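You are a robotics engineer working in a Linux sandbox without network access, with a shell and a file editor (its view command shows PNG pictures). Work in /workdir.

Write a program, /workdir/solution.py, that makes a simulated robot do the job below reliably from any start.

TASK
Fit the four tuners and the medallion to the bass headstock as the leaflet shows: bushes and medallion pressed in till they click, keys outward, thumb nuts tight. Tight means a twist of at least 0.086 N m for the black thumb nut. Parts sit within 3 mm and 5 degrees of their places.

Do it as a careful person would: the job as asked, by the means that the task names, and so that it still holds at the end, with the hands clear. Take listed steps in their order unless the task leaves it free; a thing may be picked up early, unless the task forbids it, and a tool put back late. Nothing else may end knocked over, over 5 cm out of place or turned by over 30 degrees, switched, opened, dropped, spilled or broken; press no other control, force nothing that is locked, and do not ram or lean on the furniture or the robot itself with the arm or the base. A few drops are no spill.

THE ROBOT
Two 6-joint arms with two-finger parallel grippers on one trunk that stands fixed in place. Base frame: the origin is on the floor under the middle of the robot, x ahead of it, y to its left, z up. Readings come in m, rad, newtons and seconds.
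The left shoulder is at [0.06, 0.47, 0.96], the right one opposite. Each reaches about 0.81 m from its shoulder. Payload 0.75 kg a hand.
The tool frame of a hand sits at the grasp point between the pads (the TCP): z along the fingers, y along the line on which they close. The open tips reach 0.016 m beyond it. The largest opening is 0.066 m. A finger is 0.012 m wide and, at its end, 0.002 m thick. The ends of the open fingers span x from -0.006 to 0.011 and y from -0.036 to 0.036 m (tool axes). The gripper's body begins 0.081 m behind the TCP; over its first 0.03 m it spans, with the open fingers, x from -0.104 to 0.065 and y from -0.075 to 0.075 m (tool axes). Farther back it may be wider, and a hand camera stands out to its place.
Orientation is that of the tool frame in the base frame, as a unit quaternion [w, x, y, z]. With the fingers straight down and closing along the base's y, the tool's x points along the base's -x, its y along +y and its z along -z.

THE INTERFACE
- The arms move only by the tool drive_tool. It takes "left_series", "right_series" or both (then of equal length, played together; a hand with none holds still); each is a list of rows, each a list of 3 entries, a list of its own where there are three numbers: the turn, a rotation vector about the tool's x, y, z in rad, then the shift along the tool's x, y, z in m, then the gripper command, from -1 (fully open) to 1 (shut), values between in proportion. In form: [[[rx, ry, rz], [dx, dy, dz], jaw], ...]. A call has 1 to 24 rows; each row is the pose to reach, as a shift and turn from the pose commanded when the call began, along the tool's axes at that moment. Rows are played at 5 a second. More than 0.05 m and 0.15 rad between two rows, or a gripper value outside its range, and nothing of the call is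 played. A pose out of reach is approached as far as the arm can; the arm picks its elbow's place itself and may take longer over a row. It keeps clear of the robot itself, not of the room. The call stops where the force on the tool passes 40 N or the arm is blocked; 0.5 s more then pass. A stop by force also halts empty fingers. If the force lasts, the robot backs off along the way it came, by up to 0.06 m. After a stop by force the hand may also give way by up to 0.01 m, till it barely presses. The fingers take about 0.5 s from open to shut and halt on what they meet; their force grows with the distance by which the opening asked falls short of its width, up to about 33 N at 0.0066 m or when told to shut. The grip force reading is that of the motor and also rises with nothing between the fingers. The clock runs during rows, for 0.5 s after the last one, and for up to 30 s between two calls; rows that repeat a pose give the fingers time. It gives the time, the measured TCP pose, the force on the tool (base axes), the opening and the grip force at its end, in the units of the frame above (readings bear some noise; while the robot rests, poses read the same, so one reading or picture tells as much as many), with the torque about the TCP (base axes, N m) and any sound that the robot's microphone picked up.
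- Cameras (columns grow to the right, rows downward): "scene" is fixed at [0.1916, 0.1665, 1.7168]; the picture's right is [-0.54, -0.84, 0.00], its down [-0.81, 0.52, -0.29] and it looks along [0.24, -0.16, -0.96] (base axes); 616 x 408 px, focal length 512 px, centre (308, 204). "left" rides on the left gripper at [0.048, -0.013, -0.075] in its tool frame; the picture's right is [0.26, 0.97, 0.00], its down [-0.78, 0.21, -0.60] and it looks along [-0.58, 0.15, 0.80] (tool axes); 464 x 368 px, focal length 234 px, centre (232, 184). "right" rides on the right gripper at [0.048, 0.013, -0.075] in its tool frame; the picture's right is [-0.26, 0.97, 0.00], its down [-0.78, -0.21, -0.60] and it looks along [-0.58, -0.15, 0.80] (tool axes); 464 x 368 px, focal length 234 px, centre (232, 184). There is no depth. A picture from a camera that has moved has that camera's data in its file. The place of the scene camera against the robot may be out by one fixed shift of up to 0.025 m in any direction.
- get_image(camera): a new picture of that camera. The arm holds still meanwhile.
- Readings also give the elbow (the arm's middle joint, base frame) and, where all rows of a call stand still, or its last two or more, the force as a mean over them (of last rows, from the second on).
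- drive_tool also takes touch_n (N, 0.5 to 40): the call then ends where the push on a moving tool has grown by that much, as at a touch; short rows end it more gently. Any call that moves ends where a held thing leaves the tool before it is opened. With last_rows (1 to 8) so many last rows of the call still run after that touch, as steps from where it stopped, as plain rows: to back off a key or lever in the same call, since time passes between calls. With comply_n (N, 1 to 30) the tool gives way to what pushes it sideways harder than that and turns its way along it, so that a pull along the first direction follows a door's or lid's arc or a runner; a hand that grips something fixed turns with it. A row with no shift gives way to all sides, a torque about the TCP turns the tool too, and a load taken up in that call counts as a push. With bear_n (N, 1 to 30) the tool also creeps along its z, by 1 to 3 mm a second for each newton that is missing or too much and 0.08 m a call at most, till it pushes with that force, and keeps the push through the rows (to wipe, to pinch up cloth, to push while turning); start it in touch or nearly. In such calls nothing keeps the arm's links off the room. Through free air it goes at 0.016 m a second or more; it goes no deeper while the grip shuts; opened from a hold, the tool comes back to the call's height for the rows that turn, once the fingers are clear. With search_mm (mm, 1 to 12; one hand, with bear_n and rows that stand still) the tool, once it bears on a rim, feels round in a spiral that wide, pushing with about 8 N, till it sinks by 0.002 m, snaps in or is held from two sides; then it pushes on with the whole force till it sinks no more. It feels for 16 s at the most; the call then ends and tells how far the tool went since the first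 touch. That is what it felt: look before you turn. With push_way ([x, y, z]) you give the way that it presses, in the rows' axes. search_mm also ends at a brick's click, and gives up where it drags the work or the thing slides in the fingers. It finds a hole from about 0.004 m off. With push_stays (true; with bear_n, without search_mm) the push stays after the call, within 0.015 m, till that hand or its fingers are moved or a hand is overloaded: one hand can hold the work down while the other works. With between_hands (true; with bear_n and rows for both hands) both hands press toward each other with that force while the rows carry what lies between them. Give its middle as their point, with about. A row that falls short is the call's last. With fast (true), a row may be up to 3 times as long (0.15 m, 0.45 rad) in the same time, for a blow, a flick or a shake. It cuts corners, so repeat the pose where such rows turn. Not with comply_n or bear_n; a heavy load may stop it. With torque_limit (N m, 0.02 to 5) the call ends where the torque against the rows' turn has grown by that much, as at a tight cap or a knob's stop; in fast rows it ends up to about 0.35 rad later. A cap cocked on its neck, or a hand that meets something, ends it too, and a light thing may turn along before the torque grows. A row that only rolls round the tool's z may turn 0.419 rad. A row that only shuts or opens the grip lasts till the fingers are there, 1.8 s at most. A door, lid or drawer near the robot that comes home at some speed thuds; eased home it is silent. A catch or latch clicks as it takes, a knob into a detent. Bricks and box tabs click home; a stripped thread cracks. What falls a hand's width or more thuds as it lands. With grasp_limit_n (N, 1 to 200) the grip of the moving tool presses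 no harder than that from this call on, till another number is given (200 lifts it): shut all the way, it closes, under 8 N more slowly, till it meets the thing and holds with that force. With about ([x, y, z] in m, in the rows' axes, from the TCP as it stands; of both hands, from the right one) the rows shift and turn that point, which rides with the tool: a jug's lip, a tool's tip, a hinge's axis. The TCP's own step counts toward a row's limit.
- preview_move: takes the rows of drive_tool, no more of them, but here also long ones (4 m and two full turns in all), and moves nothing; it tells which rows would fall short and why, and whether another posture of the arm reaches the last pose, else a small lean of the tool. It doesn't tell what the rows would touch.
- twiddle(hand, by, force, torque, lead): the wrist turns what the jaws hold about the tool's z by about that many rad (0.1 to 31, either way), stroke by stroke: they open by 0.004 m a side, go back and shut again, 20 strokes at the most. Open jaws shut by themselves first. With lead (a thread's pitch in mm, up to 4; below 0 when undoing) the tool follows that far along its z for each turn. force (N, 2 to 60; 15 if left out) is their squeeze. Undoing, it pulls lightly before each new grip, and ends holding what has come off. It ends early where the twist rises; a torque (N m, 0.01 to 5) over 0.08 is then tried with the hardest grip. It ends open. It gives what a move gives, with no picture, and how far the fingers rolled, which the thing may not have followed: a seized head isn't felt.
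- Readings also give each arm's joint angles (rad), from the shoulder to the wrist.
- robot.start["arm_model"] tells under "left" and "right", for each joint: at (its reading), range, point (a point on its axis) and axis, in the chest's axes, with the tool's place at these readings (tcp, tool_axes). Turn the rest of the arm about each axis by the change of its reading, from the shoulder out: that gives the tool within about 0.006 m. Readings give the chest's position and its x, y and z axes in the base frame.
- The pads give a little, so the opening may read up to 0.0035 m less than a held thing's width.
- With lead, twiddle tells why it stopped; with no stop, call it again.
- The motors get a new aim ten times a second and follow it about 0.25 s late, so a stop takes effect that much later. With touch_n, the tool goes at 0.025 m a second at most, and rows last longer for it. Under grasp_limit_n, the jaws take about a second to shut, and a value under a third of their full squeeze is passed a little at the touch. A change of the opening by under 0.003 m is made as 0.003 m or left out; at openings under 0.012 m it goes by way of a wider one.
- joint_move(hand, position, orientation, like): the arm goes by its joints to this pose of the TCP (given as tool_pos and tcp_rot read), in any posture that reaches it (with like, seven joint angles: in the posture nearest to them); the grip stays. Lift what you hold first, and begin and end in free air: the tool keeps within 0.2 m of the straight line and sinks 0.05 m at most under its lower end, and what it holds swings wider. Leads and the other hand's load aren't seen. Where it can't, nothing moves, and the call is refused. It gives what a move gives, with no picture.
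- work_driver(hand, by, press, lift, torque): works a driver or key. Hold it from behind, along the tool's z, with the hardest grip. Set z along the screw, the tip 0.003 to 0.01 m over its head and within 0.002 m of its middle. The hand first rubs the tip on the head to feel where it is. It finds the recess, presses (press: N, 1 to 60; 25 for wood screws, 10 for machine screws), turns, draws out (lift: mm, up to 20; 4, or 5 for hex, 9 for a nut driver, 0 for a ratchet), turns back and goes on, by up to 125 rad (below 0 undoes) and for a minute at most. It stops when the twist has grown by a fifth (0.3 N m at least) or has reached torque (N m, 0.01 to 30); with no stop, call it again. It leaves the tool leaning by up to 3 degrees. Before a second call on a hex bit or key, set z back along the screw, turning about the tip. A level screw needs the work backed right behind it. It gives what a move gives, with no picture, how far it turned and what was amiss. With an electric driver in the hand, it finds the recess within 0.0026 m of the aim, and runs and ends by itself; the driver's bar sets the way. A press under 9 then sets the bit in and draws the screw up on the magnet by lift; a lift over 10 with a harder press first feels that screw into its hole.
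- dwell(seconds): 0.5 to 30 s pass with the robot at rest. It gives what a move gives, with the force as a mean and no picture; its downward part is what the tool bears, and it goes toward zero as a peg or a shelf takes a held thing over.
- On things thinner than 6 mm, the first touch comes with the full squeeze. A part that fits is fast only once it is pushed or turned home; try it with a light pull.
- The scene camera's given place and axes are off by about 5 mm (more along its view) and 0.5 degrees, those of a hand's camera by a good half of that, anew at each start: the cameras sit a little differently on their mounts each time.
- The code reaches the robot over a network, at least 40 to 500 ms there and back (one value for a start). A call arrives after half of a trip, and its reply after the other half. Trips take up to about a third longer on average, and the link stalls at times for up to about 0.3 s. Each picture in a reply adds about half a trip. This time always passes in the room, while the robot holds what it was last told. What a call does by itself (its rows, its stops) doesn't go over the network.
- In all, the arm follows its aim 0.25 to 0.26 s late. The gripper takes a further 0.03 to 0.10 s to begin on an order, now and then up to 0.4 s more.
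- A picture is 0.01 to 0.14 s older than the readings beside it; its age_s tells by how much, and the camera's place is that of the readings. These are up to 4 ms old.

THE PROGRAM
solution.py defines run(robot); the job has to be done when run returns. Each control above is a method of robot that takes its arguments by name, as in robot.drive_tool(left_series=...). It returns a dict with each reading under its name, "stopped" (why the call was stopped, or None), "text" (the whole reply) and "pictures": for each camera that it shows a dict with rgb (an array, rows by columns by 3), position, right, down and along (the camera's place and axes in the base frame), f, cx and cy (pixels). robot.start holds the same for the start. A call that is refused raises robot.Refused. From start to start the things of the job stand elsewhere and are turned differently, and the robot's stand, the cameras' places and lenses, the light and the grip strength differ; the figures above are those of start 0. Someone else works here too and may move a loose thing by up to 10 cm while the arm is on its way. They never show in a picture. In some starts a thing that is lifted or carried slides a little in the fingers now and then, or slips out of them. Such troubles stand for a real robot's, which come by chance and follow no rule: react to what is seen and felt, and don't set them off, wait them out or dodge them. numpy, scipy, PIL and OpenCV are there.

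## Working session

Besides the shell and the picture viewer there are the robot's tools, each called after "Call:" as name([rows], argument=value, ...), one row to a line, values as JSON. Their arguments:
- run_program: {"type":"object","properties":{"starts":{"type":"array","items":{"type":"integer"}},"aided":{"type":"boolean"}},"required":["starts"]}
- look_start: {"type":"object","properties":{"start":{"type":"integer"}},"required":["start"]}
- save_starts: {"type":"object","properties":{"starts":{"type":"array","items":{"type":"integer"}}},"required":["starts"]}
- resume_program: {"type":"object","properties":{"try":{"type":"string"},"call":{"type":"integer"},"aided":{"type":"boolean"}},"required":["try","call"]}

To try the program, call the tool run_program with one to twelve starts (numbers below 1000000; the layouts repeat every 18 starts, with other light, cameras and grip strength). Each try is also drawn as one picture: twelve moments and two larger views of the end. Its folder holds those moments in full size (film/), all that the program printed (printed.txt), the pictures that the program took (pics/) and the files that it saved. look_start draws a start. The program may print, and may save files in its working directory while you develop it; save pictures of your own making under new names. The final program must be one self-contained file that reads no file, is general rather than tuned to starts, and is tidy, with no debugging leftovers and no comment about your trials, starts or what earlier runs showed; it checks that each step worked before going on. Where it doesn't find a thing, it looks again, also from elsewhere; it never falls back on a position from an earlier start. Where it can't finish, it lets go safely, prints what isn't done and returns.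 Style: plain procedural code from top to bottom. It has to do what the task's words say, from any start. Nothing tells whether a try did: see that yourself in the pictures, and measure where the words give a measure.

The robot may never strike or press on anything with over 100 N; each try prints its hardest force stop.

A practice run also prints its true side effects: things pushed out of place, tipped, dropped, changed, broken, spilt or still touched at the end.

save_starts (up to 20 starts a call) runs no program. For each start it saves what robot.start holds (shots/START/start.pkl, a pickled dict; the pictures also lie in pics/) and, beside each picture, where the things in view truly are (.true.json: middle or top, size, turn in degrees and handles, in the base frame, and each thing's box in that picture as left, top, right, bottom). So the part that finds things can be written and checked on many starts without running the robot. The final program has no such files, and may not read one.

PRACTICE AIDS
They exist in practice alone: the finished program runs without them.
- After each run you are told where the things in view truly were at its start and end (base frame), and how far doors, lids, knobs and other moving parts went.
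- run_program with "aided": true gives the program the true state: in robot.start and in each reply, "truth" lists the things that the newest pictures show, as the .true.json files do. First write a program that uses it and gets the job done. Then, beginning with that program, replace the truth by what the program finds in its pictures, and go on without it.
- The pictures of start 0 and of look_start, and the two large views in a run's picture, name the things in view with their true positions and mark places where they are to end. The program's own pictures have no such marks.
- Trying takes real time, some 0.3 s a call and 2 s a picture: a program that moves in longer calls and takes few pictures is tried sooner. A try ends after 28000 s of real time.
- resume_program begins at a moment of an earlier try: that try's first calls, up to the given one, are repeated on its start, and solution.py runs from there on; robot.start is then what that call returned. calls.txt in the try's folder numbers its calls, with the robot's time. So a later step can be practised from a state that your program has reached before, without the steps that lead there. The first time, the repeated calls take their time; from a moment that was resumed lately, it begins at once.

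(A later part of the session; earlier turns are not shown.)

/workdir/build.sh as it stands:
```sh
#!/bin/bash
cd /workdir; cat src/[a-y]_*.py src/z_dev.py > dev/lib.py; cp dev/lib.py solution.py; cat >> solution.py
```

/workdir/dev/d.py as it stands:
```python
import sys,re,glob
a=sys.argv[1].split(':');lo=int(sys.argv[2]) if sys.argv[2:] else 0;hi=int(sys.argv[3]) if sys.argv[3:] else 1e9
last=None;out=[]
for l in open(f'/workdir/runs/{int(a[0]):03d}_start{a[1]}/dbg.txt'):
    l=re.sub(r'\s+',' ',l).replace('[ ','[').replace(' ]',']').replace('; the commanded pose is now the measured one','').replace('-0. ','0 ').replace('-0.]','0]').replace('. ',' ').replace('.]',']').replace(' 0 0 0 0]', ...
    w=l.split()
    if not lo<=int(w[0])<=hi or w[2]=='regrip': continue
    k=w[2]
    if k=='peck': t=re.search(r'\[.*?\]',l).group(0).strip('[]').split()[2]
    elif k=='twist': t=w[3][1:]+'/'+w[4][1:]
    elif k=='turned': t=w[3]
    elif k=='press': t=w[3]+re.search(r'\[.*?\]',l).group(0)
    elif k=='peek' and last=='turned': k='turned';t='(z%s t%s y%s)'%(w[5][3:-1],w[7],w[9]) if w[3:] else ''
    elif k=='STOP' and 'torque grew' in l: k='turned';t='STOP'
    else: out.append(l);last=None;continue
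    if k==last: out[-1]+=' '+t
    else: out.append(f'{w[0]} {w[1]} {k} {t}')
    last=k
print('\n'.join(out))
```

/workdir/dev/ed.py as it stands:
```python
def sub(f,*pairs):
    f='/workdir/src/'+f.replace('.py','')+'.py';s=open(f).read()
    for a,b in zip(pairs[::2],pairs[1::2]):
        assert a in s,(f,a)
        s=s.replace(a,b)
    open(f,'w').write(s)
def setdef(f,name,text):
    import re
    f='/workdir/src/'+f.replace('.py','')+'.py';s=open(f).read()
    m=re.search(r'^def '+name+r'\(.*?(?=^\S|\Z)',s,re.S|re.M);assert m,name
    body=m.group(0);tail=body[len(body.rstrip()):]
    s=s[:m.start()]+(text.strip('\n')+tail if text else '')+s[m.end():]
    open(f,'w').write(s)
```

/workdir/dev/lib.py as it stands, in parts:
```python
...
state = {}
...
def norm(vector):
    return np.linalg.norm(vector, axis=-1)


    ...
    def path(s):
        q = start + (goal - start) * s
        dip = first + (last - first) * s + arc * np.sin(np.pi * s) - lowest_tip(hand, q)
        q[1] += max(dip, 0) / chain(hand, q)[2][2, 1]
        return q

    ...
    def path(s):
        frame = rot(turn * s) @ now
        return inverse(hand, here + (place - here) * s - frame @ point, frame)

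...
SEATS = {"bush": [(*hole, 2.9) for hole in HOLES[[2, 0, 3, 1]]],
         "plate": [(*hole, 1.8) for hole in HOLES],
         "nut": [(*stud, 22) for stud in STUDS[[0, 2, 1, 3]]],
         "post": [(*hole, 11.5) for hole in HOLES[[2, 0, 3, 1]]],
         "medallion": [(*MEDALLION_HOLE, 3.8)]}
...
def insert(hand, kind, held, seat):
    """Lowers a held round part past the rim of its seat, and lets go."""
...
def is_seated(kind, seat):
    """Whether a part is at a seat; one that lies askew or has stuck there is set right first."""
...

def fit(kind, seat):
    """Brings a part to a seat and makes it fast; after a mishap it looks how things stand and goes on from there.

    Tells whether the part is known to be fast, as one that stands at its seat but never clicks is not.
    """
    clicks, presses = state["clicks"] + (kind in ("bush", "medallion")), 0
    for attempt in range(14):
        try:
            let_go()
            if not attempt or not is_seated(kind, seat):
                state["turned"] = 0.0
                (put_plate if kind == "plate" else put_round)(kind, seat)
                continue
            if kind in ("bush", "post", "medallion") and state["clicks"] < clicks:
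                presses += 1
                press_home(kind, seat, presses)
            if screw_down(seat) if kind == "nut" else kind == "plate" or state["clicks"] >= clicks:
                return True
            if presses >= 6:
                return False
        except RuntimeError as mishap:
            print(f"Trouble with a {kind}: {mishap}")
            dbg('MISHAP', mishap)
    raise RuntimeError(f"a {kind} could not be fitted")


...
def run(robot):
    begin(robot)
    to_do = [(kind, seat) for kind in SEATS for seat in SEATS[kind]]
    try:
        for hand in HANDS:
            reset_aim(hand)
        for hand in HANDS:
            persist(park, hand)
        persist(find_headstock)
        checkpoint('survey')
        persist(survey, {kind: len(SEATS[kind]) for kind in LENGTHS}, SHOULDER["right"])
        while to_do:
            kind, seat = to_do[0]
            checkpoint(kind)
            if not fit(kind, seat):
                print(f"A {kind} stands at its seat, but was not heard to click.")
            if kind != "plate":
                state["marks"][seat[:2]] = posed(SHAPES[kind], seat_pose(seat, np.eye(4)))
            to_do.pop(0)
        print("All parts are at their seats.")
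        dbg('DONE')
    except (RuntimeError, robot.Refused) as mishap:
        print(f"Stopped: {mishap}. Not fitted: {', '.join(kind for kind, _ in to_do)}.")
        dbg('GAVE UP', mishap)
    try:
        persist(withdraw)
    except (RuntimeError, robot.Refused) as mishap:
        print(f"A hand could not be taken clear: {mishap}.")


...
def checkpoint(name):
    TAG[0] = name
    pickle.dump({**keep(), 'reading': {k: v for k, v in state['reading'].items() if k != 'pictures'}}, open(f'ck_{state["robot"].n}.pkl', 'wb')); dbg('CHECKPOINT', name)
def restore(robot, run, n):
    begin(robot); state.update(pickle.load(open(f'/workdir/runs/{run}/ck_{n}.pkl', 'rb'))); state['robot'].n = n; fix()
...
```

View /workdir/v/m.png

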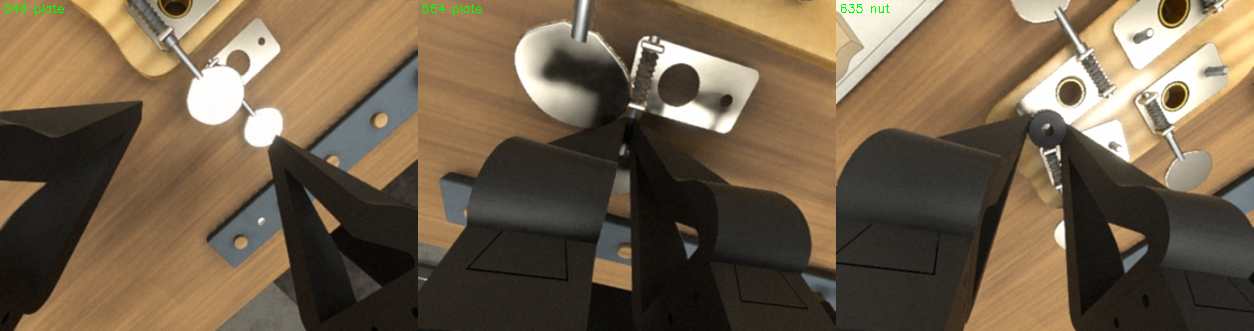

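```bash
cd /workdir; cat > /tmp/e.py <<'E'
from ed import *
sub('m_job','def fit(kind, seat):','def fit(kind, seat, is_empty=True):','''            if not attempt or not is_seated(kind, seat):
                state["turned"] = 0.0
''','''            if is_empty or not is_seated(kind, seat):
                is_empty, state["turned"] = False, 0.0
''','    for attempt in range(14):\n','    for _ in range(14):\n',
'''            if not fit(kind, seat):
''','''            if kind == "nut":
                fit("plate", min(SEATS["plate"], key=lambda hole: norm(np.subtract(hole, seat))), is_empty=False)
            if not fit(kind, seat):
''')
E
cd dev; PYTHONPATH=. python /tmp/e.py && cd .. && cat > dev/x.py <<'E'
def _run(robot):
    restore(robot,'063_start33',612)
    checkpoint('nut')
    for seat in SEATS['nut']:
        fit("plate", min(SEATS["plate"], key=lambda hole: norm(np.subtract(hole, seat))), is_empty=False)
E
./build.sh < dev/x.py && python -c "
import sys; sys.path.insert(0,'dev')
from lib import *
print([(tuple(map(float,seat[:2])),tuple(map(float,min(SEATS['plate'], key=lambda hole: norm(np.subtract(hole, seat)))[:2]))) for seat in SEATS['nut']])"
```

```text
[((21.0, 48.05), (21.0, 25.0)), ((-21.0, 21.95), (-21.0, 45.0)), ((21.0, -21.95), (21.0, -45.0)), ((-21.0, -48.05), (-21.0, -25.0))]
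```

Call:
resume_program(try="063_start33", call=612, aided=true)

```text
start 33: the program ran to its end; ended at 921 s after 63 calls; force stops 0; side effects: none; picture: runs/065_start33/film.png
truly, at the start (base frame, m): tuner plate middle [0.445, 0.088, 0.746], turned -90.0 degrees; geared string post middle [0.441, -0.069, 0.769], turned -90.0 degrees; tuner plate middle [0.428, 0.304, 0.746], turned -120.0 degrees; geared string post middle [0.441, -0.123, 0.769], turned -90.0 degrees; tuner plate middle [0.512, 0.196, 0.746], turned -84.0 degrees; geared string post middle [0.441, -0.177, 0.769], turned -90.0 degrees; tuner plate middle [0.56, 0.351, 0.746], turned -87.0 degrees; geared string post middle [0.441, -0.231, 0.769], turned -90.0 degrees; brass bush middle [0.371, 0.166, 0.757], turned -93.0 degrees; black thumb nut middle [0.361, -0.07, 0.766], turned -90.0 degrees; brass bush middle [0.352, 0.116, 0.757], turned -87.0 degrees; black thumb nut middle [0.361, -0.12, 0.766], turned -90.0 degrees; brass bush middle [0.361, 0.08, 0.757], turned -90.0 degrees; black thumb nut middle [0.361, -0.17, 0.766], turned -90.0 degrees; brass bush middle [0.361, 0.03, 0.757], turned -90.0 degrees; black thumb nut middle [0.361, -0.22, 0.766], turned -90.0 degrees
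truly, at the end (base frame, m): tuner plate middle [0.488, 0.039, 0.79], turned -91.0 degrees; geared string post middle [0.441, -0.069, 0.769], turned -90.0 degrees; tuner plate middle [0.578, 0.087, 0.79], turned 90.0 degrees; geared string post middle [0.441, -0.123, 0.769], turned -90.0 degrees; tuner plate middle [0.488, 0.109, 0.79], turned -90.0 degrees; geared string post middle [0.441, -0.177, 0.769], turned -90.0 degrees; tuner plate middle [0.578, 0.018, 0.79], turned 90.0 degrees; geared string post middle [0.441, -0.231, 0.769], turned -90.0 degrees; brass bush middle [0.512, 0.108, 0.78], turned -90.0 degrees; black thumb nut middle [0.361, -0.07, 0.766], turned -90.0 degrees; brass bush middle [0.554, 0.088, 0.78], turned -75.0 degrees; black thumb nut middle [0.361, -0.12, 0.766], turned -90.0 degrees; brass bush middle [0.512, 0.038, 0.78], turned -82.0 degrees; black thumb nut middle [0.361, -0.17, 0.766], turned -90.0 degrees; brass bush middle [0.554, 0.018, 0.78], turned -81.0 degrees; black thumb nut middle [0.361, -0.22, 0.766], turned -90.0 degrees
```

```bash
cd /workdir; python dev/final.py; ./build.sh < dev/full.py; python -c "import ast;ast.parse(open('/workdir/solution.py').read())" && echo ok; df -h . | tail -1
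```

```text
unused {'run'} lines 1559 long []
ok
/dev/vda        252G   18G   64G  22% /
```

Call:
run_program(starts=[100,101,102,103,104,105,106,107,108,109,110,111])

```text
start 100: the program ran to its end; ended at 1555 s after 1070 calls; force stops 7, the hardest at 40 N; side effects: none; picture: runs/066_start100/film.png
truly, at the start (base frame, m): tuner plate middle [0.452, 0.125, 0.746], turned -86.0 degrees; geared string post middle [0.441, -0.069, 0.769], turned -90.0 degrees; tuner plate middle [0.443, 0.311, 0.746], turned -107.0 degrees; geared string post middle [0.441, -0.123, 0.769], turned -90.0 degrees; tuner plate middle [0.557, 0.203, 0.746], turned -80.0 degrees; geared string post middle [0.441, -0.177, 0.769], turned -90.0 degrees; tuner plate middle [0.583, 0.347, 0.746], turned -77.0 degrees; geared string post middle [0.441, -0.231, 0.769], turned -90.0 degrees; brass bush middle [0.361, 0.18, 0.757], turned -90.0 degrees; black thumb nut middle [0.361, -0.07, 0.766], turned -90.0 degrees; brass bush middle [0.361, 0.13, 0.757], turned -86.0 degrees; black thumb nut middle [0.361, -0.12, 0.766], turned -90.0 degrees; brass bush middle [0.361, 0.08, 0.757], turned -90.0 degrees; black thumb nut middle [0.361, -0.17, 0.766], turned -90.0 degrees; brass bush middle [0.354, 0.045, 0.757], turned -94.0 degrees; black thumb nut middle [0.361, -0.22, 0.766], turned -90.0 degrees
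truly, at the end (base frame, m): tuner plate middle [0.437, 0.116, 0.746], turned -55.0 degrees; tuner plate middle [0.443, 0.311, 0.746], turned -107.0 degrees; tuner plate middle [0.557, 0.203, 0.746], turned -80.0 degrees; geared string post middle [0.441, -0.177, 0.769], turned -90.0 degrees; tuner plate middle [0.583, 0.347, 0.746], turned -77.0 degrees; geared string post middle [0.441, -0.231, 0.769], turned -90.0 degrees; brass bush middle [0.512, 0.108, 0.78], turned -90.0 degrees; black thumb nut middle [0.361, -0.07, 0.766], turned -90.0 degrees; black thumb nut middle [0.361, -0.12, 0.766], turned -90.0 degrees; black thumb nut middle [0.361, -0.17, 0.766], turned -90.0 degrees; black thumb nut middle [0.361, -0.22, 0.766], turned -90.0 degrees; round blue medallion middle [0.361, -0.02, 0.757], turned -90.0 degrees; black wound coil middle [0.527, 0.478, 0.746], turned -94.0 degrees; cream wound coil middle [0.587, 0.478, 0.746], turned -87.0 degrees
Trouble with a plate: the plate has been moved
Trouble with a plate: the plate has been moved
Trouble with a plate: the plate has been moved
Trouble with a plate: stopped in row 7 (left hand): the force on the tool passed its limit at 40 N (the readings are from after the stop); the commanded pose is now the measured one
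Trouble with a plate: stopped in row 6 (left hand): the force on the tool passed its limit at 40 N (the readings are from after the stop); the commanded pose is now the measured one
Trouble with a plate: stopped in row 3 (left hand): the held thing left the tool; the commanded pose is now the measured one
Trouble with a plate: stopped in row 6 (left hand): the force on the tool passed its limit at 40 N (the readings are from after the stop); the commanded pose is now the measured one
Trouble with a plate: the plate is not in the fingers
Trouble with a plate: stopped in row 6 (left hand): the force on the tool passed its limit at 40 N (the readings are from after the stop); the commanded pose is now the measured one
Trouble with a plate: the plate is not in the fingers
Trouble with a plate: the plate is not in the fingers
Trouble with a plate: the plate is not in the fingers
Trouble with a plate: the plate is not in the fingers
Trouble with a plate: the plate is not in the fingers
Stopped: a plate could not be fitted. Not fitted: plate, plate, plate, plate, nut, nut, nut, nut, post, post, post, post, medallion.

start 101: the program ran to its end; ended at 1720 s after 1174 calls; force stops 3, the hardest at 40 N; side effects: none; picture: runs/066_start101/film.png
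truly, at the start (base frame, m): tuner plate middle [0.465, 0.171, 0.746], turned -104.0 degrees; geared string post middle [0.441, -0.069, 0.769], turned -90.0 degrees; tuner plate middle [0.407, 0.273, 0.746], turned -95.0 degrees; geared string post middle [0.441, -0.123, 0.769], turned -90.0 degrees; tuner plate middle [0.576, 0.194, 0.746], turned -84.0 degrees; geared string post middle [0.441, -0.177, 0.769], turned -90.0 degrees; tuner plate middle [0.569, 0.319, 0.746], turned -63.0 degrees; geared string post middle [0.441, -0.231, 0.769], turned -90.0 degrees; brass bush middle [0.352, 0.166, 0.757], turned -80.0 degrees; black thumb nut middle [0.361, -0.07, 0.766], turned -90.0 degrees; brass bush middle [0.361, 0.13, 0.757], turned -90.0 degrees; black thumb nut middle [0.361, -0.12, 0.766], turned -90.0 degrees; brass bush middle [0.361, 0.08, 0.757], turned -90.0 degrees; black thumb nut middle [0.361, -0.17, 0.766], turned -90.0 degrees; brass bush middle [0.373, 0.016, 0.757], turned -89.0 degrees; black thumb nut middle [0.361, -0.22, 0.766], turned -90.0 degrees
truly, at the end (base frame, m): tuner plate middle [0.443, 0.077, 0.746], turned -52.0 degrees; geared string post middle [0.441, -0.069, 0.769], turned -90.0 degrees; tuner plate middle [0.407, 0.273, 0.746], turned -95.0 degrees; geared string post middle [0.441, -0.123, 0.769], turned -90.0 degrees; tuner plate middle [0.576, 0.194, 0.746], turned -84.0 degrees; geared string post middle [0.441, -0.177, 0.769], turned -90.0 degrees; tuner plate middle [0.569, 0.319, 0.746], turned -63.0 degrees; geared string post middle [0.441, -0.231, 0.769], turned -90.0 degrees; brass bush middle [0.512, 0.108, 0.78], turned -73.0 degrees; black thumb nut middle [0.361, -0.07, 0.766], turned -90.0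 degrees; brass bush middle [0.554, 0.088, 0.78], turned -83.0 degrees; black thumb nut middle [0.361, -0.12, 0.766], turned -90.0 degrees; brass bush middle [0.512, 0.038, 0.78], turned -80.0 degrees; black thumb nut middle [0.361, -0.17, 0.766], turned -90.0 degrees; brass bush middle [0.554, 0.018, 0.78], turned -73.0 degrees; black thumb nut middle [0.361, -0.22, 0.766], turned -90.0 degrees
Trouble with a plate: the plate is not in the fingers
Trouble with a plate: the plate is not in the fingers
Trouble with a plate: the plate is not in the fingers
Trouble with a plate: the plate is not in the fingers
Trouble with a plate: the plate is not in the fingers
Trouble with a plate: the plate is not in the fingers
Trouble with a plate: the plate is not in the fingers
Trouble with a plate: stopped in row 5 (left hand): the force on the tool passed its limit at 40 N (the readings are from after the stop); the commanded pose is now the measured one
Trouble with a plate: the plate is not in the fingers
Trouble with a plate: the plate is not in the fingers
Trouble with a plate: the plate is not in the fingers
Trouble with a plate: stopped in row 5 (left hand): the force on the tool passed its limit at 40 N (the readings are from after the stop); the commanded pose is now the measured one
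Trouble with a plate: the plate is not in the fingers
Trouble with a plate: the plate is not in the fingers
Stopped: a plate could not be fitted. Not fitted: plate, plate, plate, plate, nut, nut, nut, nut, post, post, post, post, medallion.

start 102: the program ran to its end; ended at 2525 s after 1487 calls; force stops 0; side effects: none; picture: runs/066_start102/film.png
truly, at the start (base frame, m): tuner plate middle [0.451, 0.163, 0.746], turned -77.0 degrees; geared string post middle [0.441, -0.069, 0.769], turned -90.0 degrees; tuner plate middle [0.407, 0.343, 0.746], turned -111.0 degrees; geared string post middle [0.441, -0.123, 0.769], turned -90.0 degrees; tuner plate middle [0.553, 0.22, 0.746], turned -89.0 degrees; geared string post middle [0.441, -0.177, 0.769], turned -90.0 degrees; tuner plate middle [0.67, 0.317, 0.746], turned -89.0 degrees; geared string post middle [0.441, -0.231, 0.769], turned -90.0 degrees; brass bush middle [0.369, 0.166, 0.757], turned -97.0 degrees; black thumb nut middle [0.361, -0.07, 0.766], turned -90.0 degrees; brass bush middle [0.361, 0.13, 0.757], turned -90.0 degrees; black thumb nut middle [0.361, -0.12, 0.766], turned -90.0 degrees; brass bush middle [0.35, 0.093, 0.757], turned -88.0 degrees; black thumb nut middle [0.361, -0.17, 0.766], turned -90.0 degrees; brass bush middle [0.372, 0.048, 0.757], turned -89.0 degrees; black thumb nut middle [0.361, -0.22, 0.766], turned -90.0 degrees
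truly, at the end (base frame, m): tuner plate middle [0.578, 0.018, 0.79], turned 90.0 degrees; geared string post middle [0.512, 0.108, 0.772], turned -71.0 degrees; tuner plate middle [0.578, 0.087, 0.79], turned 90.0 degrees; geared string post middle [0.554, 0.088, 0.772], turned -71.0 degrees; tuner plate middle [0.488, 0.109, 0.79], turned -89.0 degrees; geared string post middle [0.512, 0.038, 0.772], turned -80.0 degrees; tuner plate middle [0.488, 0.039, 0.79], turned -90.0 degrees; geared string post middle [0.554, 0.018, 0.772], turned -77.0 degrees; black thumb nut middle [0.554, 0.111, 0.796], turned -74.0 degrees; black thumb nut middle [0.512, 0.085, 0.796], turned -62.0 degrees; black thumb nut middle [0.554, 0.041, 0.796], turned -85.0 degrees; brass bush middle [0.554, 0.018, 0.78], turned -82.0 degrees; black thumb nut middle [0.512, 0.015, 0.796], turned -109.0 degrees; round blue medallion middle [0.533, -0.024, 0.783], turned -103.0 degrees; red jumper middle [0.461, 0.484, 0.748], turned -78.0 degrees; steel pole piece middle [0.371, 0.513, 0.755], turned -90.0 degrees
Trouble with a plate: the plate has been moved
All parts are at their seats.

start 103: the program ran to its end; ended at 2916 s after 1610 calls; force stops 0; side effects: none; picture: runs/066_start103/film.png
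truly, at the start (base frame, m): tuner plate middle [0.47, 0.202, 0.746], turned -87.0 degrees; geared string post middle [0.441, -0.069, 0.769], turned -90.0 degrees; tuner plate middle [0.452, 0.328, 0.746], turned -127.0 degrees; geared string post middle [0.441, -0.123, 0.769], turned -90.0 degrees; tuner plate middle [0.571, 0.21, 0.746], turned -89.0 degrees; geared string post middle [0.441, -0.177, 0.769], turned -90.0 degrees; tuner plate middle [0.697, 0.293, 0.746], turned -102.0 degrees; geared string post middle [0.441, -0.231, 0.769], turned -90.0 degrees; brass bush middle [0.361, 0.179, 0.757], turned -95.0 degrees; black thumb nut middle [0.361, -0.07, 0.766], turned -90.0 degrees; brass bush middle [0.355, 0.115, 0.757], turned -86.0 degrees; black thumb nut middle [0.361, -0.12, 0.766], turned -90.0 degrees; brass bush middle [0.361, 0.08, 0.757], turned -90.0 degrees; black thumb nut middle [0.361, -0.17, 0.766], turned -90.0 degrees; brass bush middle [0.361, 0.03, 0.757], turned -90.0 degrees; black thumb nut middle [0.361, -0.22, 0.766], turned -90.0 degrees
truly, at the end (base frame, m): tuner plate middle [0.578, 0.018, 0.79], turned 90.0 degrees; geared string post middle [0.512, 0.108, 0.772], turned -76.0 degrees; tuner plate middle [0.578, 0.088, 0.79], turned 89.0 degrees; geared string post middle [0.554, 0.088, 0.772], turned -70.0 degrees; tuner plate middle [0.487, 0.108, 0.79], turned -90.0 degrees; geared string post middle [0.512, 0.038, 0.772], turned -90.0 degrees; tuner plate middle [0.488, 0.038, 0.79], turned -90.0 degrees; geared string post middle [0.554, 0.018, 0.772], turned -80.0 degrees; black thumb nut middle [0.554, 0.111, 0.796], turned -60.0 degrees; black thumb nut middle [0.512, 0.085, 0.796], turned -64.0 degrees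; black thumb nut middle [0.554, 0.041, 0.796], turned -85.0 degrees; brass bush middle [0.554, 0.018, 0.78], turned -78.0 degrees; black thumb nut middle [0.512, 0.015, 0.796], turned -84.0 degrees; round blue medallion middle [0.533, -0.024, 0.783], turned -101.0 degrees; red jumper middle [0.461, 0.484, 0.748], turned -78.0 degrees; black wound coil middle [0.527, 0.478, 0.746], turned -94.0 degrees
Trouble with a plate: the plate has been moved
Trouble with a plate: stopped in row 10 (left hand): the held thing left the tool; the commanded pose is now the measured one
All parts are at their seats.

start 104: the program ran to its end; ended at 2952 s after 1581 calls; force stops 0; side effects: none; picture: runs/066_start104/film.png
truly, at the start (base frame, m): tuner plate middle [0.461, 0.171, 0.746], turned -117.0 degrees; geared string post middle [0.441, -0.069, 0.769], turned -90.0 degrees; tuner plate middle [0.409, 0.295, 0.746], turned -127.0 degrees; geared string post middle [0.441, -0.123, 0.769], turned -90.0 degrees; tuner plate middle [0.591, 0.203, 0.746], turned -87.0 degrees; geared string post middle [0.441, -0.177, 0.769], turned -90.0 degrees; tuner plate middle [0.697, 0.299, 0.746], turned -47.0 degrees; geared string post middle [0.441, -0.231, 0.769], turned -90.0 degrees; brass bush middle [0.358, 0.165, 0.757], turned -92.0 degrees; black thumb nut middle [0.361, -0.07, 0.766], turned -90.0 degrees; brass bush middle [0.368, 0.115, 0.757], turned -98.0 degrees; black thumb nut middle [0.361, -0.12, 0.766], turned -90.0 degrees; brass bush middle [0.361, 0.08, 0.757], turned -90.0 degrees; black thumb nut middle [0.361, -0.17, 0.766], turned -90.0 degrees; brass bush middle [0.353, 0.016, 0.757], turned -89.0 degrees; black thumb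 nut middle [0.361, -0.22, 0.766], turned -90.0 degrees
truly, at the end (base frame, m): tuner plate middle [0.579, 0.087, 0.79], turned 91.0 degrees; geared string post middle [0.512, 0.108, 0.772], turned -74.0 degrees; tuner plate middle [0.578, 0.017, 0.79], turned 89.0 degrees; geared string post middle [0.554, 0.088, 0.772], turned -63.0 degrees; tuner plate middle [0.488, 0.109, 0.79], turned -90.0 degrees; geared string post middle [0.512, 0.038, 0.772], turned -77.0 degrees; tuner plate middle [0.488, 0.039, 0.79], turned -90.0 degrees; geared string post middle [0.554, 0.018, 0.772], turned -78.0 degrees; black thumb nut middle [0.554, 0.111, 0.796], turned -82.0 degrees; black thumb nut middle [0.512, 0.085, 0.796], turned -81.0 degrees; black thumb nut middle [0.554, 0.041, 0.796], turned -77.0 degrees; brass bush middle [0.554, 0.018, 0.78], turned -71.0 degrees; black thumb nut middle [0.512, 0.015, 0.796], turned -102.0 degrees; round blue medallion middle [0.533, -0.024, 0.783], turned -102.0 degrees; steel pole piece middle [0.371, 0.513, 0.755], turned -90.0 degrees; cream wound coil middle [0.587, 0.478, 0.746], turned -87.0 degrees
All parts are at their seats.

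start 105: the program ran to its end; ended at 1877 s after 1233 calls; force stops 1, the hardest at 40 N; side effects: none; picture: runs/066_start105/film.png
truly, at the start (base frame, m): tuner plate middle [0.445, 0.088, 0.746], turned -90.0 degrees; geared string post middle [0.441, -0.069, 0.769], turned -90.0 degrees; tuner plate middle [0.428, 0.304, 0.746], turned -120.0 degrees; geared string post middle [0.441, -0.123, 0.769], turned -90.0 degrees; tuner plate middle [0.512, 0.196, 0.746], turned -84.0 degrees; geared string post middle [0.441, -0.177, 0.769], turned -90.0 degrees; tuner plate middle [0.56, 0.351, 0.746], turned -87.0 degrees; geared string post middle [0.441, -0.231, 0.769], turned -90.0 degrees; brass bush middle [0.371, 0.166, 0.757], turned -93.0 degrees; black thumb nut middle [0.361, -0.07, 0.766], turned -90.0 degrees; brass bush middle [0.352, 0.116, 0.757], turned -87.0 degrees; black thumb nut middle [0.361, -0.12, 0.766], turned -90.0 degrees; brass bush middle [0.361, 0.08, 0.757], turned -90.0 degrees; black thumb nut middle [0.361, -0.17, 0.766], turned -90.0 degrees; brass bush middle [0.361, 0.03, 0.757], turned -90.0 degrees; black thumb nut middle [0.361, -0.22, 0.766], turned -90.0 degrees
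truly, at the end (base frame, m): tuner plate middle [0.438, 0.091, 0.746], turned -51.0 degrees; geared string post middle [0.441, -0.069, 0.769], turned -90.0 degrees; tuner plate middle [0.428, 0.304, 0.746], turned -120.0 degrees; geared string post middle [0.441, -0.123, 0.769], turned -90.0 degrees; tuner plate middle [0.512, 0.196, 0.746], turned -84.0 degrees; geared string post middle [0.441, -0.177, 0.769], turned -90.0 degrees; tuner plate middle [0.56, 0.351, 0.746], turned -87.0 degrees; geared string post middle [0.441, -0.231, 0.769], turned -90.0 degrees; brass bush middle [0.512, 0.108, 0.78], turned -88.0 degrees; black thumb nut middle [0.361, -0.07, 0.766], turned -90.0 degrees; brass bush middle [0.554, 0.088, 0.78], turned -72.0 degrees; black thumb nut middle [0.361, -0.12, 0.766], turned -90.0 degrees; brass bush middle [0.512, 0.038, 0.78], turned -81.0 degrees; black thumb nut middle [0.361, -0.17, 0.766], turned -90.0 degrees; brass bush middle [0.554, 0.018, 0.78], turned -73.0 degrees; black thumb nut middle [0.361, -0.22, 0.766], turned -90.0 degrees
Trouble with a plate: the plate is not in the fingers
Trouble with a plate: the plate is not in the fingers
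Trouble with a plate: the plate is not in the fingers
Trouble with a plate: the plate is not in the fingers
Trouble with a plate: the plate is not in the fingers
Trouble with a plate: the plate is not in the fingers
Trouble with a plate: the plate is not in the fingers
Trouble with a plate: the plate is not in the fingers
Trouble with a plate: the plate is not in the fingers
Trouble with a plate: the plate is not in the fingers
Trouble with a plate: the plate is not in the fingers
Trouble with a plate: the plate is not in the fingers
Trouble with a plate: the plate is not in the fingers
Trouble with a plate: the plate is not in the fingers
Stopped: a plate could not be fitted. Not fitted: plate, plate, plate, plate, nut, nut, nut, nut, post, post, post, post, medallion.

start 106: the program ran to its end; ended at 2493 s after 1610 calls; force stops 1, the hardest at 40 N; side effects: none; picture: runs/066_start106/film.png
truly, at the start (base frame, m): tuner plate middle [0.45, 0.182, 0.746], turned -67.0 degrees; geared string post middle [0.441, -0.069, 0.769], turned -90.0 degrees; tuner plate middle [0.414, 0.327, 0.746], turned -74.0 degrees; geared string post middle [0.441, -0.123, 0.769], turned -90.0 degrees; tuner plate middle [0.579, 0.196, 0.746], turned -77.0 degrees; geared string post middle [0.441, -0.177, 0.769], turned -90.0 degrees; tuner plate middle [0.579, 0.319, 0.746], turned -84.0 degrees; geared string post middle [0.441, -0.231, 0.769], turned -90.0 degrees; brass bush middle [0.354, 0.166, 0.757], turned -99.0 degrees; black thumb nut middle [0.361, -0.07, 0.766], turned -90.0 degrees; brass bush middle [0.361, 0.13, 0.757], turned -90.0 degrees; black thumb nut middle [0.361, -0.12, 0.766], turned -90.0 degrees; brass bush middle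 [0.361, 0.08, 0.757], turned -90.0 degrees; black thumb nut middle [0.361, -0.17, 0.766], turned -90.0 degrees; brass bush middle [0.368, 0.015, 0.757], turned -90.0 degrees; black thumb nut middle [0.361, -0.22, 0.766], turned -90.0 degrees
truly, at the end (base frame, m): tuner plate middle [0.578, 0.017, 0.79], turned 88.0 degrees; geared string post middle [0.512, 0.108, 0.772], turned -72.0 degrees; tuner plate middle [0.579, 0.087, 0.79], turned 91.0 degrees; geared string post middle [0.554, 0.088, 0.772], turned -69.0 degrees; tuner plate middle [0.488, 0.039, 0.79], turned -90.0 degrees; geared string post middle [0.512, 0.038, 0.772], turned -88.0 degrees; tuner plate middle [0.488, 0.109, 0.79], turned -90.0 degrees; geared string post middle [0.554, 0.018, 0.772], turned -82.0 degrees; black thumb nut middle [0.554, 0.111, 0.796], turned -80.0 degrees; black thumb nut middle [0.512, 0.085, 0.796], turned -65.0 degrees; black thumb nut middle [0.554, 0.041, 0.796], turned -110.0 degrees; brass bush middle [0.554, 0.018, 0.78], turned -77.0 degrees; black thumb nut middle [0.512, 0.015, 0.796], turned -77.0 degrees; red jumper middle [0.461, 0.484, 0.748], turned -78.0 degrees; black wound coil middle [0.527, 0.478, 0.746], turned -94.0 degrees; cream wound coil middle [0.587, 0.478, 0.746], turned -87.0 degrees
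Trouble with a bush: stopped in row 2 (left hand): the force on the tool passed its limit at 40 N (the readings are from after the stop); the commanded pose is now the measured one
All parts are at their seats.

start 107: the program ran to its end; ended at 2865 s after 1561 calls; force stops 0; side effects: none; picture: runs/066_start107/film.png
truly, at the start (base frame, m): tuner plate middle [0.469, 0.221, 0.746], turned -76.0 degrees; geared string post middle [0.441, -0.069, 0.769], turned -90.0 degrees; tuner plate middle [0.468, 0.348, 0.746], turned -73.0 degrees; geared string post middle [0.441, -0.123, 0.769], turned -90.0 degrees; tuner plate middle [0.581, 0.216, 0.746], turned -95.0 degrees; geared string post middle [0.441, -0.177, 0.769], turned -90.0 degrees; tuner plate middle [0.704, 0.24, 0.746], turned -69.0 degrees; geared string post middle [0.441, -0.231, 0.769], turned -90.0 degrees; brass bush middle [0.365, 0.165, 0.757], turned -96.0 degrees; black thumb nut middle [0.361, -0.07, 0.766], turned -90.0 degrees; brass bush middle [0.361, 0.13, 0.757], turned -90.0 degrees; black thumb nut middle [0.361, -0.12, 0.766], turned -90.0 degrees; brass bush middle [0.361, 0.08, 0.757], turned -90.0 degrees; black thumb nut middle [0.361, -0.17, 0.766], turned -90.0 degrees; brass bush middle [0.361, 0.03, 0.757], turned -90.0 degrees; black thumb nut middle [0.361, -0.22, 0.766], turned -90.0 degrees
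truly, at the end (base frame, m): tuner plate middle [0.578, 0.018, 0.79], turned 90.0 degrees; geared string post middle [0.512, 0.108, 0.772], turned -71.0 degrees; tuner plate middle [0.578, 0.088, 0.79], turned 91.0 degrees; geared string post middle [0.554, 0.088, 0.772], turned -68.0 degrees; tuner plate middle [0.488, 0.108, 0.79], turned -90.0 degrees; geared string post middle [0.512, 0.038, 0.772], turned -80.0 degrees; tuner plate middle [0.488, 0.039, 0.79], turned -90.0 degrees; geared string post middle [0.554, 0.018, 0.772], turned -78.0 degrees; black thumb nut middle [0.554, 0.111, 0.796], turned -60.0 degrees; black thumb nut middle [0.512, 0.085, 0.796], turned -73.0 degrees; black thumb nut middle [0.554, 0.041, 0.796], turned -61.0 degrees; brass bush middle [0.554, 0.018, 0.78], turned -77.0 degrees; black thumb nut middle [0.512, 0.015, 0.796], turned -104.0 degrees; round blue medallion middle [0.533, -0.024, 0.783], turned -98.0 degrees; red jumper middle [0.461, 0.484, 0.748], turned -78.0 degrees; steel pole piece middle [0.371, 0.513, 0.755], turned -90.0 degrees
Trouble with a plate: stopped in row 4 (left hand): the held thing left the tool; the commanded pose is now the measured one
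All parts are at their seats.

start 108: the program ran to its end; ended at 2512 s after 1484 calls; force stops 0; side effects: none; picture: runs/066_start108/film.png
truly, at the start (base frame, m): tuner plate middle [0.455, 0.162, 0.746], turned -78.0 degrees; geared string post middle [0.441, -0.069, 0.769], turned -90.0 degrees; tuner plate middle [0.424, 0.283, 0.746], turned -104.0 degrees; geared string post middle [0.441, -0.123, 0.769], turned -90.0 degrees; tuner plate middle [0.573, 0.181, 0.746], turned -75.0 degrees; geared string post middle [0.441, -0.177, 0.769], turned -90.0 degrees; tuner plate middle [0.565, 0.317, 0.746], turned -90.0 degrees; geared string post middle [0.441, -0.231, 0.769], turned -90.0 degrees; brass bush middle [0.361, 0.18, 0.757], turned -90.0 degrees; black thumb nut middle [0.361, -0.07, 0.766], turned -90.0 degrees; brass bush middle [0.371, 0.114, 0.757], turned -92.0 degrees; black thumb nut middle [0.361, -0.12, 0.766], turned -90.0 degrees; brass bush middle [0.35, 0.067, 0.757], turned -94.0 degrees; black thumb nut middle [0.361, -0.17, 0.766], turned -90.0 degrees; brass bush middle [0.361, 0.03, 0.757], turned -90.0 degrees; black thumb nut middle [0.361, -0.22, 0.766], turned -90.0 degrees
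truly, at the end (base frame, m): tuner plate middle [0.578, 0.017, 0.79], turned 88.0 degrees; geared string post middle [0.512, 0.108, 0.772], turned -73.0 degrees; tuner plate middle [0.578, 0.088, 0.79], turned 90.0 degrees; geared string post middle [0.554, 0.088, 0.772], turned -58.0 degrees; tuner plate middle [0.488, 0.039, 0.79], turned -90.0 degrees; geared string post middle [0.512, 0.038, 0.772], turned -80.0 degrees; tuner plate middle [0.488, 0.109, 0.79], turned -90.0 degrees; geared string post middle [0.554, 0.018, 0.772], turned -81.0 degrees; black thumb nut middle [0.554, 0.111, 0.796], turned -61.0 degrees; black thumb nut middle [0.512, 0.085, 0.796], turned -77.0 degrees; black thumb nut middle [0.554, 0.041, 0.796], turned -63.0 degrees; brass bush middle [0.554, 0.018, 0.78], turned -69.0 degrees; black thumb nut middle [0.512, 0.015, 0.796], turned -83.0 degrees; round blue medallion middle [0.533, -0.024, 0.783], turned -104.0 degrees; black wound coil middle [0.527, 0.478, 0.746], turned -94.0 degrees; cream wound coil middle [0.587, 0.478, 0.746], turned -87.0 degrees
All parts are at their seats.

start 109: the program ran to its end; ended at 3982 s after 2030 calls; force stops 0; side effects: none; picture: runs/066_start109/film.png
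truly, at the start (base frame, m): tuner plate middle [0.461, 0.142, 0.746], turned -88.0 degrees; geared string post middle [0.441, -0.069, 0.769], turned -90.0 degrees; tuner plate middle [0.433, 0.295, 0.746], turned -68.0 degrees; geared string post middle [0.441, -0.123, 0.769], turned -90.0 degrees; tuner plate middle [0.568, 0.177, 0.746], turned -80.0 degrees; geared string post middle [0.441, -0.177, 0.769], turned -90.0 degrees; tuner plate middle [0.57, 0.329, 0.746], turned -76.0 degrees; geared string post middle [0.441, -0.231, 0.769], turned -90.0 degrees; brass bush middle [0.36, 0.18, 0.757], turned -91.0 degrees; black thumb nut middle [0.361, -0.07, 0.766], turned -90.0 degrees; brass bush middle [0.361, 0.13, 0.757], turned -90.0 degrees; black thumb nut middle [0.361, -0.12, 0.766], turned -90.0 degrees; brass bush middle [0.35, 0.097, 0.757], turned -88.0 degrees; black thumb nut middle [0.361, -0.17, 0.766], turned -90.0 degrees; brass bush middle [0.361, 0.03, 0.757], turned -90.0 degrees; black thumb nut middle [0.361, -0.22, 0.766], turned -90.0 degrees
truly, at the end (base frame, m): tuner plate middle [0.458, 0.149, 0.766], turned -55.0 degrees; geared string post middle [0.441, -0.069, 0.769], turned -90.0 degrees; tuner plate middle [0.578, 0.088, 0.79], turned 90.0 degrees; geared string post middle [0.441, -0.123, 0.769], turned -90.0 degrees; tuner plate middle [0.487, 0.109, 0.79], turned -90.0 degrees; geared string post middle [0.441, -0.177, 0.769], turned -90.0 degrees; tuner plate middle [0.578, 0.018, 0.79], turned 89.0 degrees; geared string post middle [0.441, -0.231, 0.769], turned -90.0 degrees; brass bush middle [0.512, 0.108, 0.78], turned -88.0 degrees; black thumb nut middle [0.361, -0.07, 0.766], turned -90.0 degrees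; brass bush middle [0.554, 0.088, 0.78], turned -95.0 degrees; black thumb nut middle [0.361, -0.12, 0.766], turned -90.0 degrees; brass bush middle [0.512, 0.038, 0.78], turned -98.0 degrees; black thumb nut middle [0.361, -0.17, 0.766], turned -90.0 degrees; black thumb nut middle [0.361, -0.22, 0.766], turned -90.0 degrees; round blue medallion middle [0.361, -0.02, 0.757], turned -90.0 degrees
Trouble with a plate: the plate has been moved
Trouble with a plate: no loose plate is to be seen
Trouble with a plate: no loose plate is to be seen
Trouble with a plate: no loose plate is to be seen
Trouble with a plate: no loose plate is to be seen
Trouble with a plate: no loose plate is to be seen
Trouble with a plate: no loose plate is to be seen
Trouble with a plate: no loose plate is to be seen
Trouble with a plate: no loose plate is to be seen
Trouble with a plate: no loose plate is to be seen
Trouble with a plate: no loose plate is to be seen
Trouble with a plate: no loose plate is to be seen
Trouble with a plate: no loose plate is to be seen
Trouble with a plate: no loose plate is to be seen
Trouble with a plate: no loose plate is to be seen
Stopped: a plate could not be fitted. Not fitted: plate, nut, nut, nut, nut, post, post, post, post, medallion.

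start 110: the program ran to its end; ended at 2118 s after 1407 calls; force stops 0; side effects: none; picture: runs/066_start110/film.png
truly, at the start (base frame, m): tuner plate middle [0.46, 0.117, 0.746], turned -120.0 degrees; geared string post middle [0.441, -0.069, 0.769], turned -90.0 degrees; tuner plate middle [0.453, 0.282, 0.746], turned -59.0 degrees; geared string post middle [0.441, -0.123, 0.769], turned -90.0 degrees; tuner plate middle [0.574, 0.203, 0.746], turned -89.0 degrees; geared string post middle [0.441, -0.177, 0.769], turned -90.0 degrees; tuner plate middle [0.614, 0.334, 0.746], turned -62.0 degrees; geared string post middle [0.441, -0.231, 0.769], turned -90.0 degrees; brass bush middle [0.361, 0.18, 0.757], turned -90.0 degrees; black thumb nut middle [0.361, -0.07, 0.766], turned -90.0 degrees; brass bush middle [0.354, 0.115, 0.757], turned -93.0 degrees; black thumb nut middle [0.361, -0.12, 0.766], turned -90.0 degrees; brass bush middle [0.361, 0.08, 0.757], turned -90.0 degrees; black thumb nut middle [0.361, -0.17, 0.766], turned -90.0 degrees; brass bush middle [0.361, 0.03, 0.757], turned -90.0 degrees; black thumb nut middle [0.361, -0.22, 0.766], turned -90.0 degrees
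truly, at the end (base frame, m): tuner plate middle [0.578, 0.088, 0.79], turned 90.0 degrees; geared string post middle [0.512, 0.108, 0.772], turned -71.0 degrees; tuner plate middle [0.578, 0.018, 0.79], turned 91.0 degrees; geared string post middle [0.554, 0.088, 0.772], turned -68.0 degrees; tuner plate middle [0.487, 0.039, 0.79], turned -90.0 degrees; geared string post middle [0.512, 0.038, 0.772], turned -80.0 degrees; tuner plate middle [0.487, 0.108, 0.79], turned -89.0 degrees; geared string post middle [0.554, 0.018, 0.772], turned -83.0 degrees; black thumb nut middle [0.554, 0.111, 0.796], turned -91.0 degrees; black thumb nut middle [0.512, 0.085, 0.796], turned -84.0 degrees; black thumb nut middle [0.554, 0.041, 0.796], turned -102.0 degrees; brass bush middle [0.554, 0.018, 0.78], turned -85.0 degrees; black thumb nut middle [0.512, 0.015, 0.796], turned -92.0 degrees; round blue medallion middle [0.533, -0.024, 0.783], turned -104.0 degrees; red jumper middle [0.461, 0.484, 0.748], turned -78.0 degrees; black wound coil middle [0.527, 0.478, 0.746], turned -94.0 degrees
Trouble with a plate: the plate has been moved
All parts are at their seats.

start 111: the program ran to its end; ended at 2135 s after 1463 calls; force stops 0; side effects: none; picture: runs/066_start111/film.png
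truly, at the start (base frame, m): tuner plate middle [0.456, 0.178, 0.746], turned -79.0 degrees; geared string post middle [0.441, -0.069, 0.769], turned -90.0 degrees; tuner plate middle [0.464, 0.287, 0.746], turned -81.0 degrees; geared string post middle [0.441, -0.123, 0.769], turned -90.0 degrees; tuner plate middle [0.58, 0.207, 0.746], turned -89.0 degrees; geared string post middle [0.441, -0.177, 0.769], turned -90.0 degrees; tuner plate middle [0.685, 0.312, 0.746], turned -72.0 degrees; geared string post middle [0.441, -0.231, 0.769], turned -90.0 degrees; brass bush middle [0.354, 0.195, 0.757], turned -90.0 degrees; black thumb nut middle [0.361, -0.07, 0.766], turned -90.0 degrees; brass bush middle [0.358, 0.155, 0.757], turned -105.0 degrees; black thumb nut middle [0.361, -0.12, 0.766], turned -90.0 degrees; brass bush middle [0.363, 0.112, 0.757], turned -89.0 degrees; black thumb nut middle [0.361, -0.17, 0.766], turned -90.0 degrees; brass bush middle [0.355, 0.048, 0.757], turned -86.0 degrees; black thumb nut middle [0.361, -0.22, 0.766], turned -90.0 degrees
truly, at the end (base frame, m): tuner plate middle [0.578, 0.018, 0.79], turned 89.0 degrees; geared string post middle [0.512, 0.108, 0.772], turned -75.0 degrees; tuner plate middle [0.578, 0.088, 0.79], turned 90.0 degrees; geared string post middle [0.554, 0.088, 0.772], turned -67.0 degrees; tuner plate middle [0.487, 0.109, 0.79], turned -89.0 degrees; geared string post middle [0.512, 0.038, 0.772], turned -78.0 degrees; tuner plate middle [0.488, 0.039, 0.79], turned -90.0 degrees; geared string post middle [0.554, 0.018, 0.772], turned -81.0 degrees; black thumb nut middle [0.554, 0.111, 0.796], turned -75.0 degrees; black thumb nut middle [0.512, 0.085, 0.796], turned -77.0 degrees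; black thumb nut middle [0.554, 0.041, 0.796], turned -80.0 degrees; brass bush middle [0.554, 0.018, 0.78], turned -76.0 degrees; black thumb nut middle [0.512, 0.015, 0.796], turned -110.0 degrees; red jumper middle [0.461, 0.484, 0.748], turned -78.0 degrees; black wound coil middle [0.527, 0.478, 0.746], turned -94.0 degrees; cream wound coil middle [0.587, 0.478, 0.746], turned -87.0 degrees
All parts are at their seats.
```

```bash
cd /workdir; for s in 105 101 100 109; do n=$(grep -m1 "CHECKPOINT plate" runs/066_start$s/dbg.txt | cut -d' ' -f1); echo "== $s $n"; python dev/d.py 66:$s $n $((n+135)) | grep -vE " head | placed |sight3|SURVEY" | cut -c1-110 | head -17; done
```

```text
== 105 290
290 347s CHECKPOINT plate
309 377s FETCH plate [-63.7 24.2 -42.2 0 0 179.8] 0.21
309 377s restage 10.79 [-68.2 36.9 -42.2 0 0 -140.6]
313 385s sight1 [0 -0.6 0 0 0 0.7] 0.74
316 389s at [0 -0.1 -0.2] F [-4 1 -1] gap 0.02
319 391s hold [1.7 0.2 2.2 3.3 1.5 0.4] 0.49 tilt 3.2 gap 0.0037
324 401s peck 6.7 6.4 6.4
332 411s sight1 [6.9 1.3 0 0 0 -11.3] 0.95
341 429s at [2.7 1.9 16.1] F [-15 2 23] gap 0.0173
344 431s STOP stopped in row 1 (left hand): the force on the tool passed its limit at 40 N (the readings are f
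346 432s MISHAP the plate is not in the fingers
374 480s FETCH plate [-72.7 31 -42.2 0 0 -151.8] 0.0
374 480s restage 9.49 [-74.9 34.3 -42.2 0 0 -140.6]
378 488s sight1 [0.3 -0.3 0 0 0 0.7] 0.74
380 491s at [-0.2 -0.7 0] F [1 1 0] gap 0.0198
383 493s hold [1.3 -0.4 1.4 2.4 2.8 1.2] 0.42 tilt 3.6 gap 0.0037
388 502s peck 1.7 2 1.3 0.9
== 101 297
297 348s CHECKPOINT plate
316 378s FETCH plate [-67.3 14.8 -41.9 0 0 173.5] 0.24
316 378s restage 10.48 [-71.7 29.7 -41.9 0 0 -140.7]
320 386s sight1 [0.1 -0.1 0 0 0 0.2] 0.72
322 389s at [-0.2 -0.5 0.6] F [-1 -1 -1] gap 0.0202
325 392s hold [2.3 0.4 1.2 2.2 1.4 -0.7] 0.5 tilt 2.6 gap 0.0037
330 401s peck 1.3 0.5
337 410s sight1 [-0.8 -0.8 0 0 0 -0.3] 0.91
346 424s at [2.4 -0.2 9.8] F [-9 1 15] gap 0.0172
349 427s MISHAP the plate is not in the fingers
377 472s FETCH plate [-71.7 30.6 -42.1 0 0 -140.9] -0.17
377 472s restage 10.19 [-71.7 30.7 -42.1 0 0 -140.7]
381 479s sight1 [-0.2 -0.1 0 0 0 0.9] 0.83
383 482s at [-0.1 -0.2 -0.2] F [4 0 -2] gap 0.0199
386 484s hold [1.5 0.1 1.3 3.6 0 0.9] 0.49 tilt 3.8 gap 0.0037
391 492s peck 1.4 1.1 1 0.7
400 504s sight1 [-0.3 3 0 0 0 -2.1] 0.95
== 100 305
305 350s CHECKPOINT plate
324 379s FETCH plate [-56.5 62.4 -42.1 0 0 -175.9] 0.1
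324 379s restage 8.58 [-59.4 71.3 -42.1 0 0 -149]
328 387s sight1 [0.5 -0.5 0 0 0 0.7] 0.67
331 392s at [-0.3 -0.4 0] F [2 0 0] gap 0.0202
334 394s hold [0.9 0.5 0.8 -1.1 2.6 0.5] 0.56 tilt 2.8 gap 0.0037
339 402s peck 9.2 9.2 9.3
347 412s sight1 [7 3.1 0 0 0 -5.8] 0.19
347 412s MISHAP the plate has been moved
374 455s FETCH plate [-64.2 51.5 -42.1 0 0 -169.8] 0.05
374 455s restage 8.54 [-59.4 71.3 -42.1 0 0 -149]
378 464s sight1 [0.5 -0.3 0 0 0 0.5] 0.69
381 468s at [-0.3 -0.4 -0.2] F [0 0 -1] gap 0.0199
384 470s hold [0.8 -0.3 0.6 0.1 2.5 0.6] 0.62 tilt 2.4 gap 0.0037
389 478s peck 8.1 8.3 8.5
394 482s STOP stopped in row 1 (left hand): the force on the tool passed its limit at 40 N (the readings are f
399 489s sight1 [5.7 -0.3 0 0 0 -2.5] 0.2
== 109 442
442 584s CHECKPOINT plate
463 625s FETCH plate [-47.4 78.9 -42.3 0 0 -177.8] 0.02
463 625s restage 7.46 [-48.5 84.6 -42.3 0 0 -160.9]
467 634s sight1 [0.5 0.2 0 0 0 0.6] 0.76
471 641s at [-0.9 0 -0.3] F [-6 0 -1] gap 0.0205
474 643s hold [1.9 0.2 -3.1 3.2 -2.3 -0.3] 0.49 tilt 4.0 gap 0.0037
479 652s peck 8.3 8.2 8.2
487 663s sight1 [0.7 -4.1 0 0 0 14.5] 0.19
487 663s MISHAP the plate has been moved
565 856s key [-14.9 12.2 -34.7 0 0 146.5] 0.38 True
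565 856s key [-29.8 -3.3 -34.7 0 0 88.3] 0.3 True
565 856s key [-32.8 -44.2 -34.7 0 0 -94.4] 0.3 True
567 858s key [-100.2 75.8 -34.7 0 0 -150.9] 0.53 False
567 858s key [-25.2 73.3 -34.7 0 0 168.3] 0.44 True
567 858s key [-54.9 96.3 -34.7 0 0 17.9] 0.4 False
569 861s key [8.5 124.8 -34.7 0 0 -163.7] 0.75 False
569 861s key [-55.9 96 -34.7 0 0 18.3] 0.46 False
```

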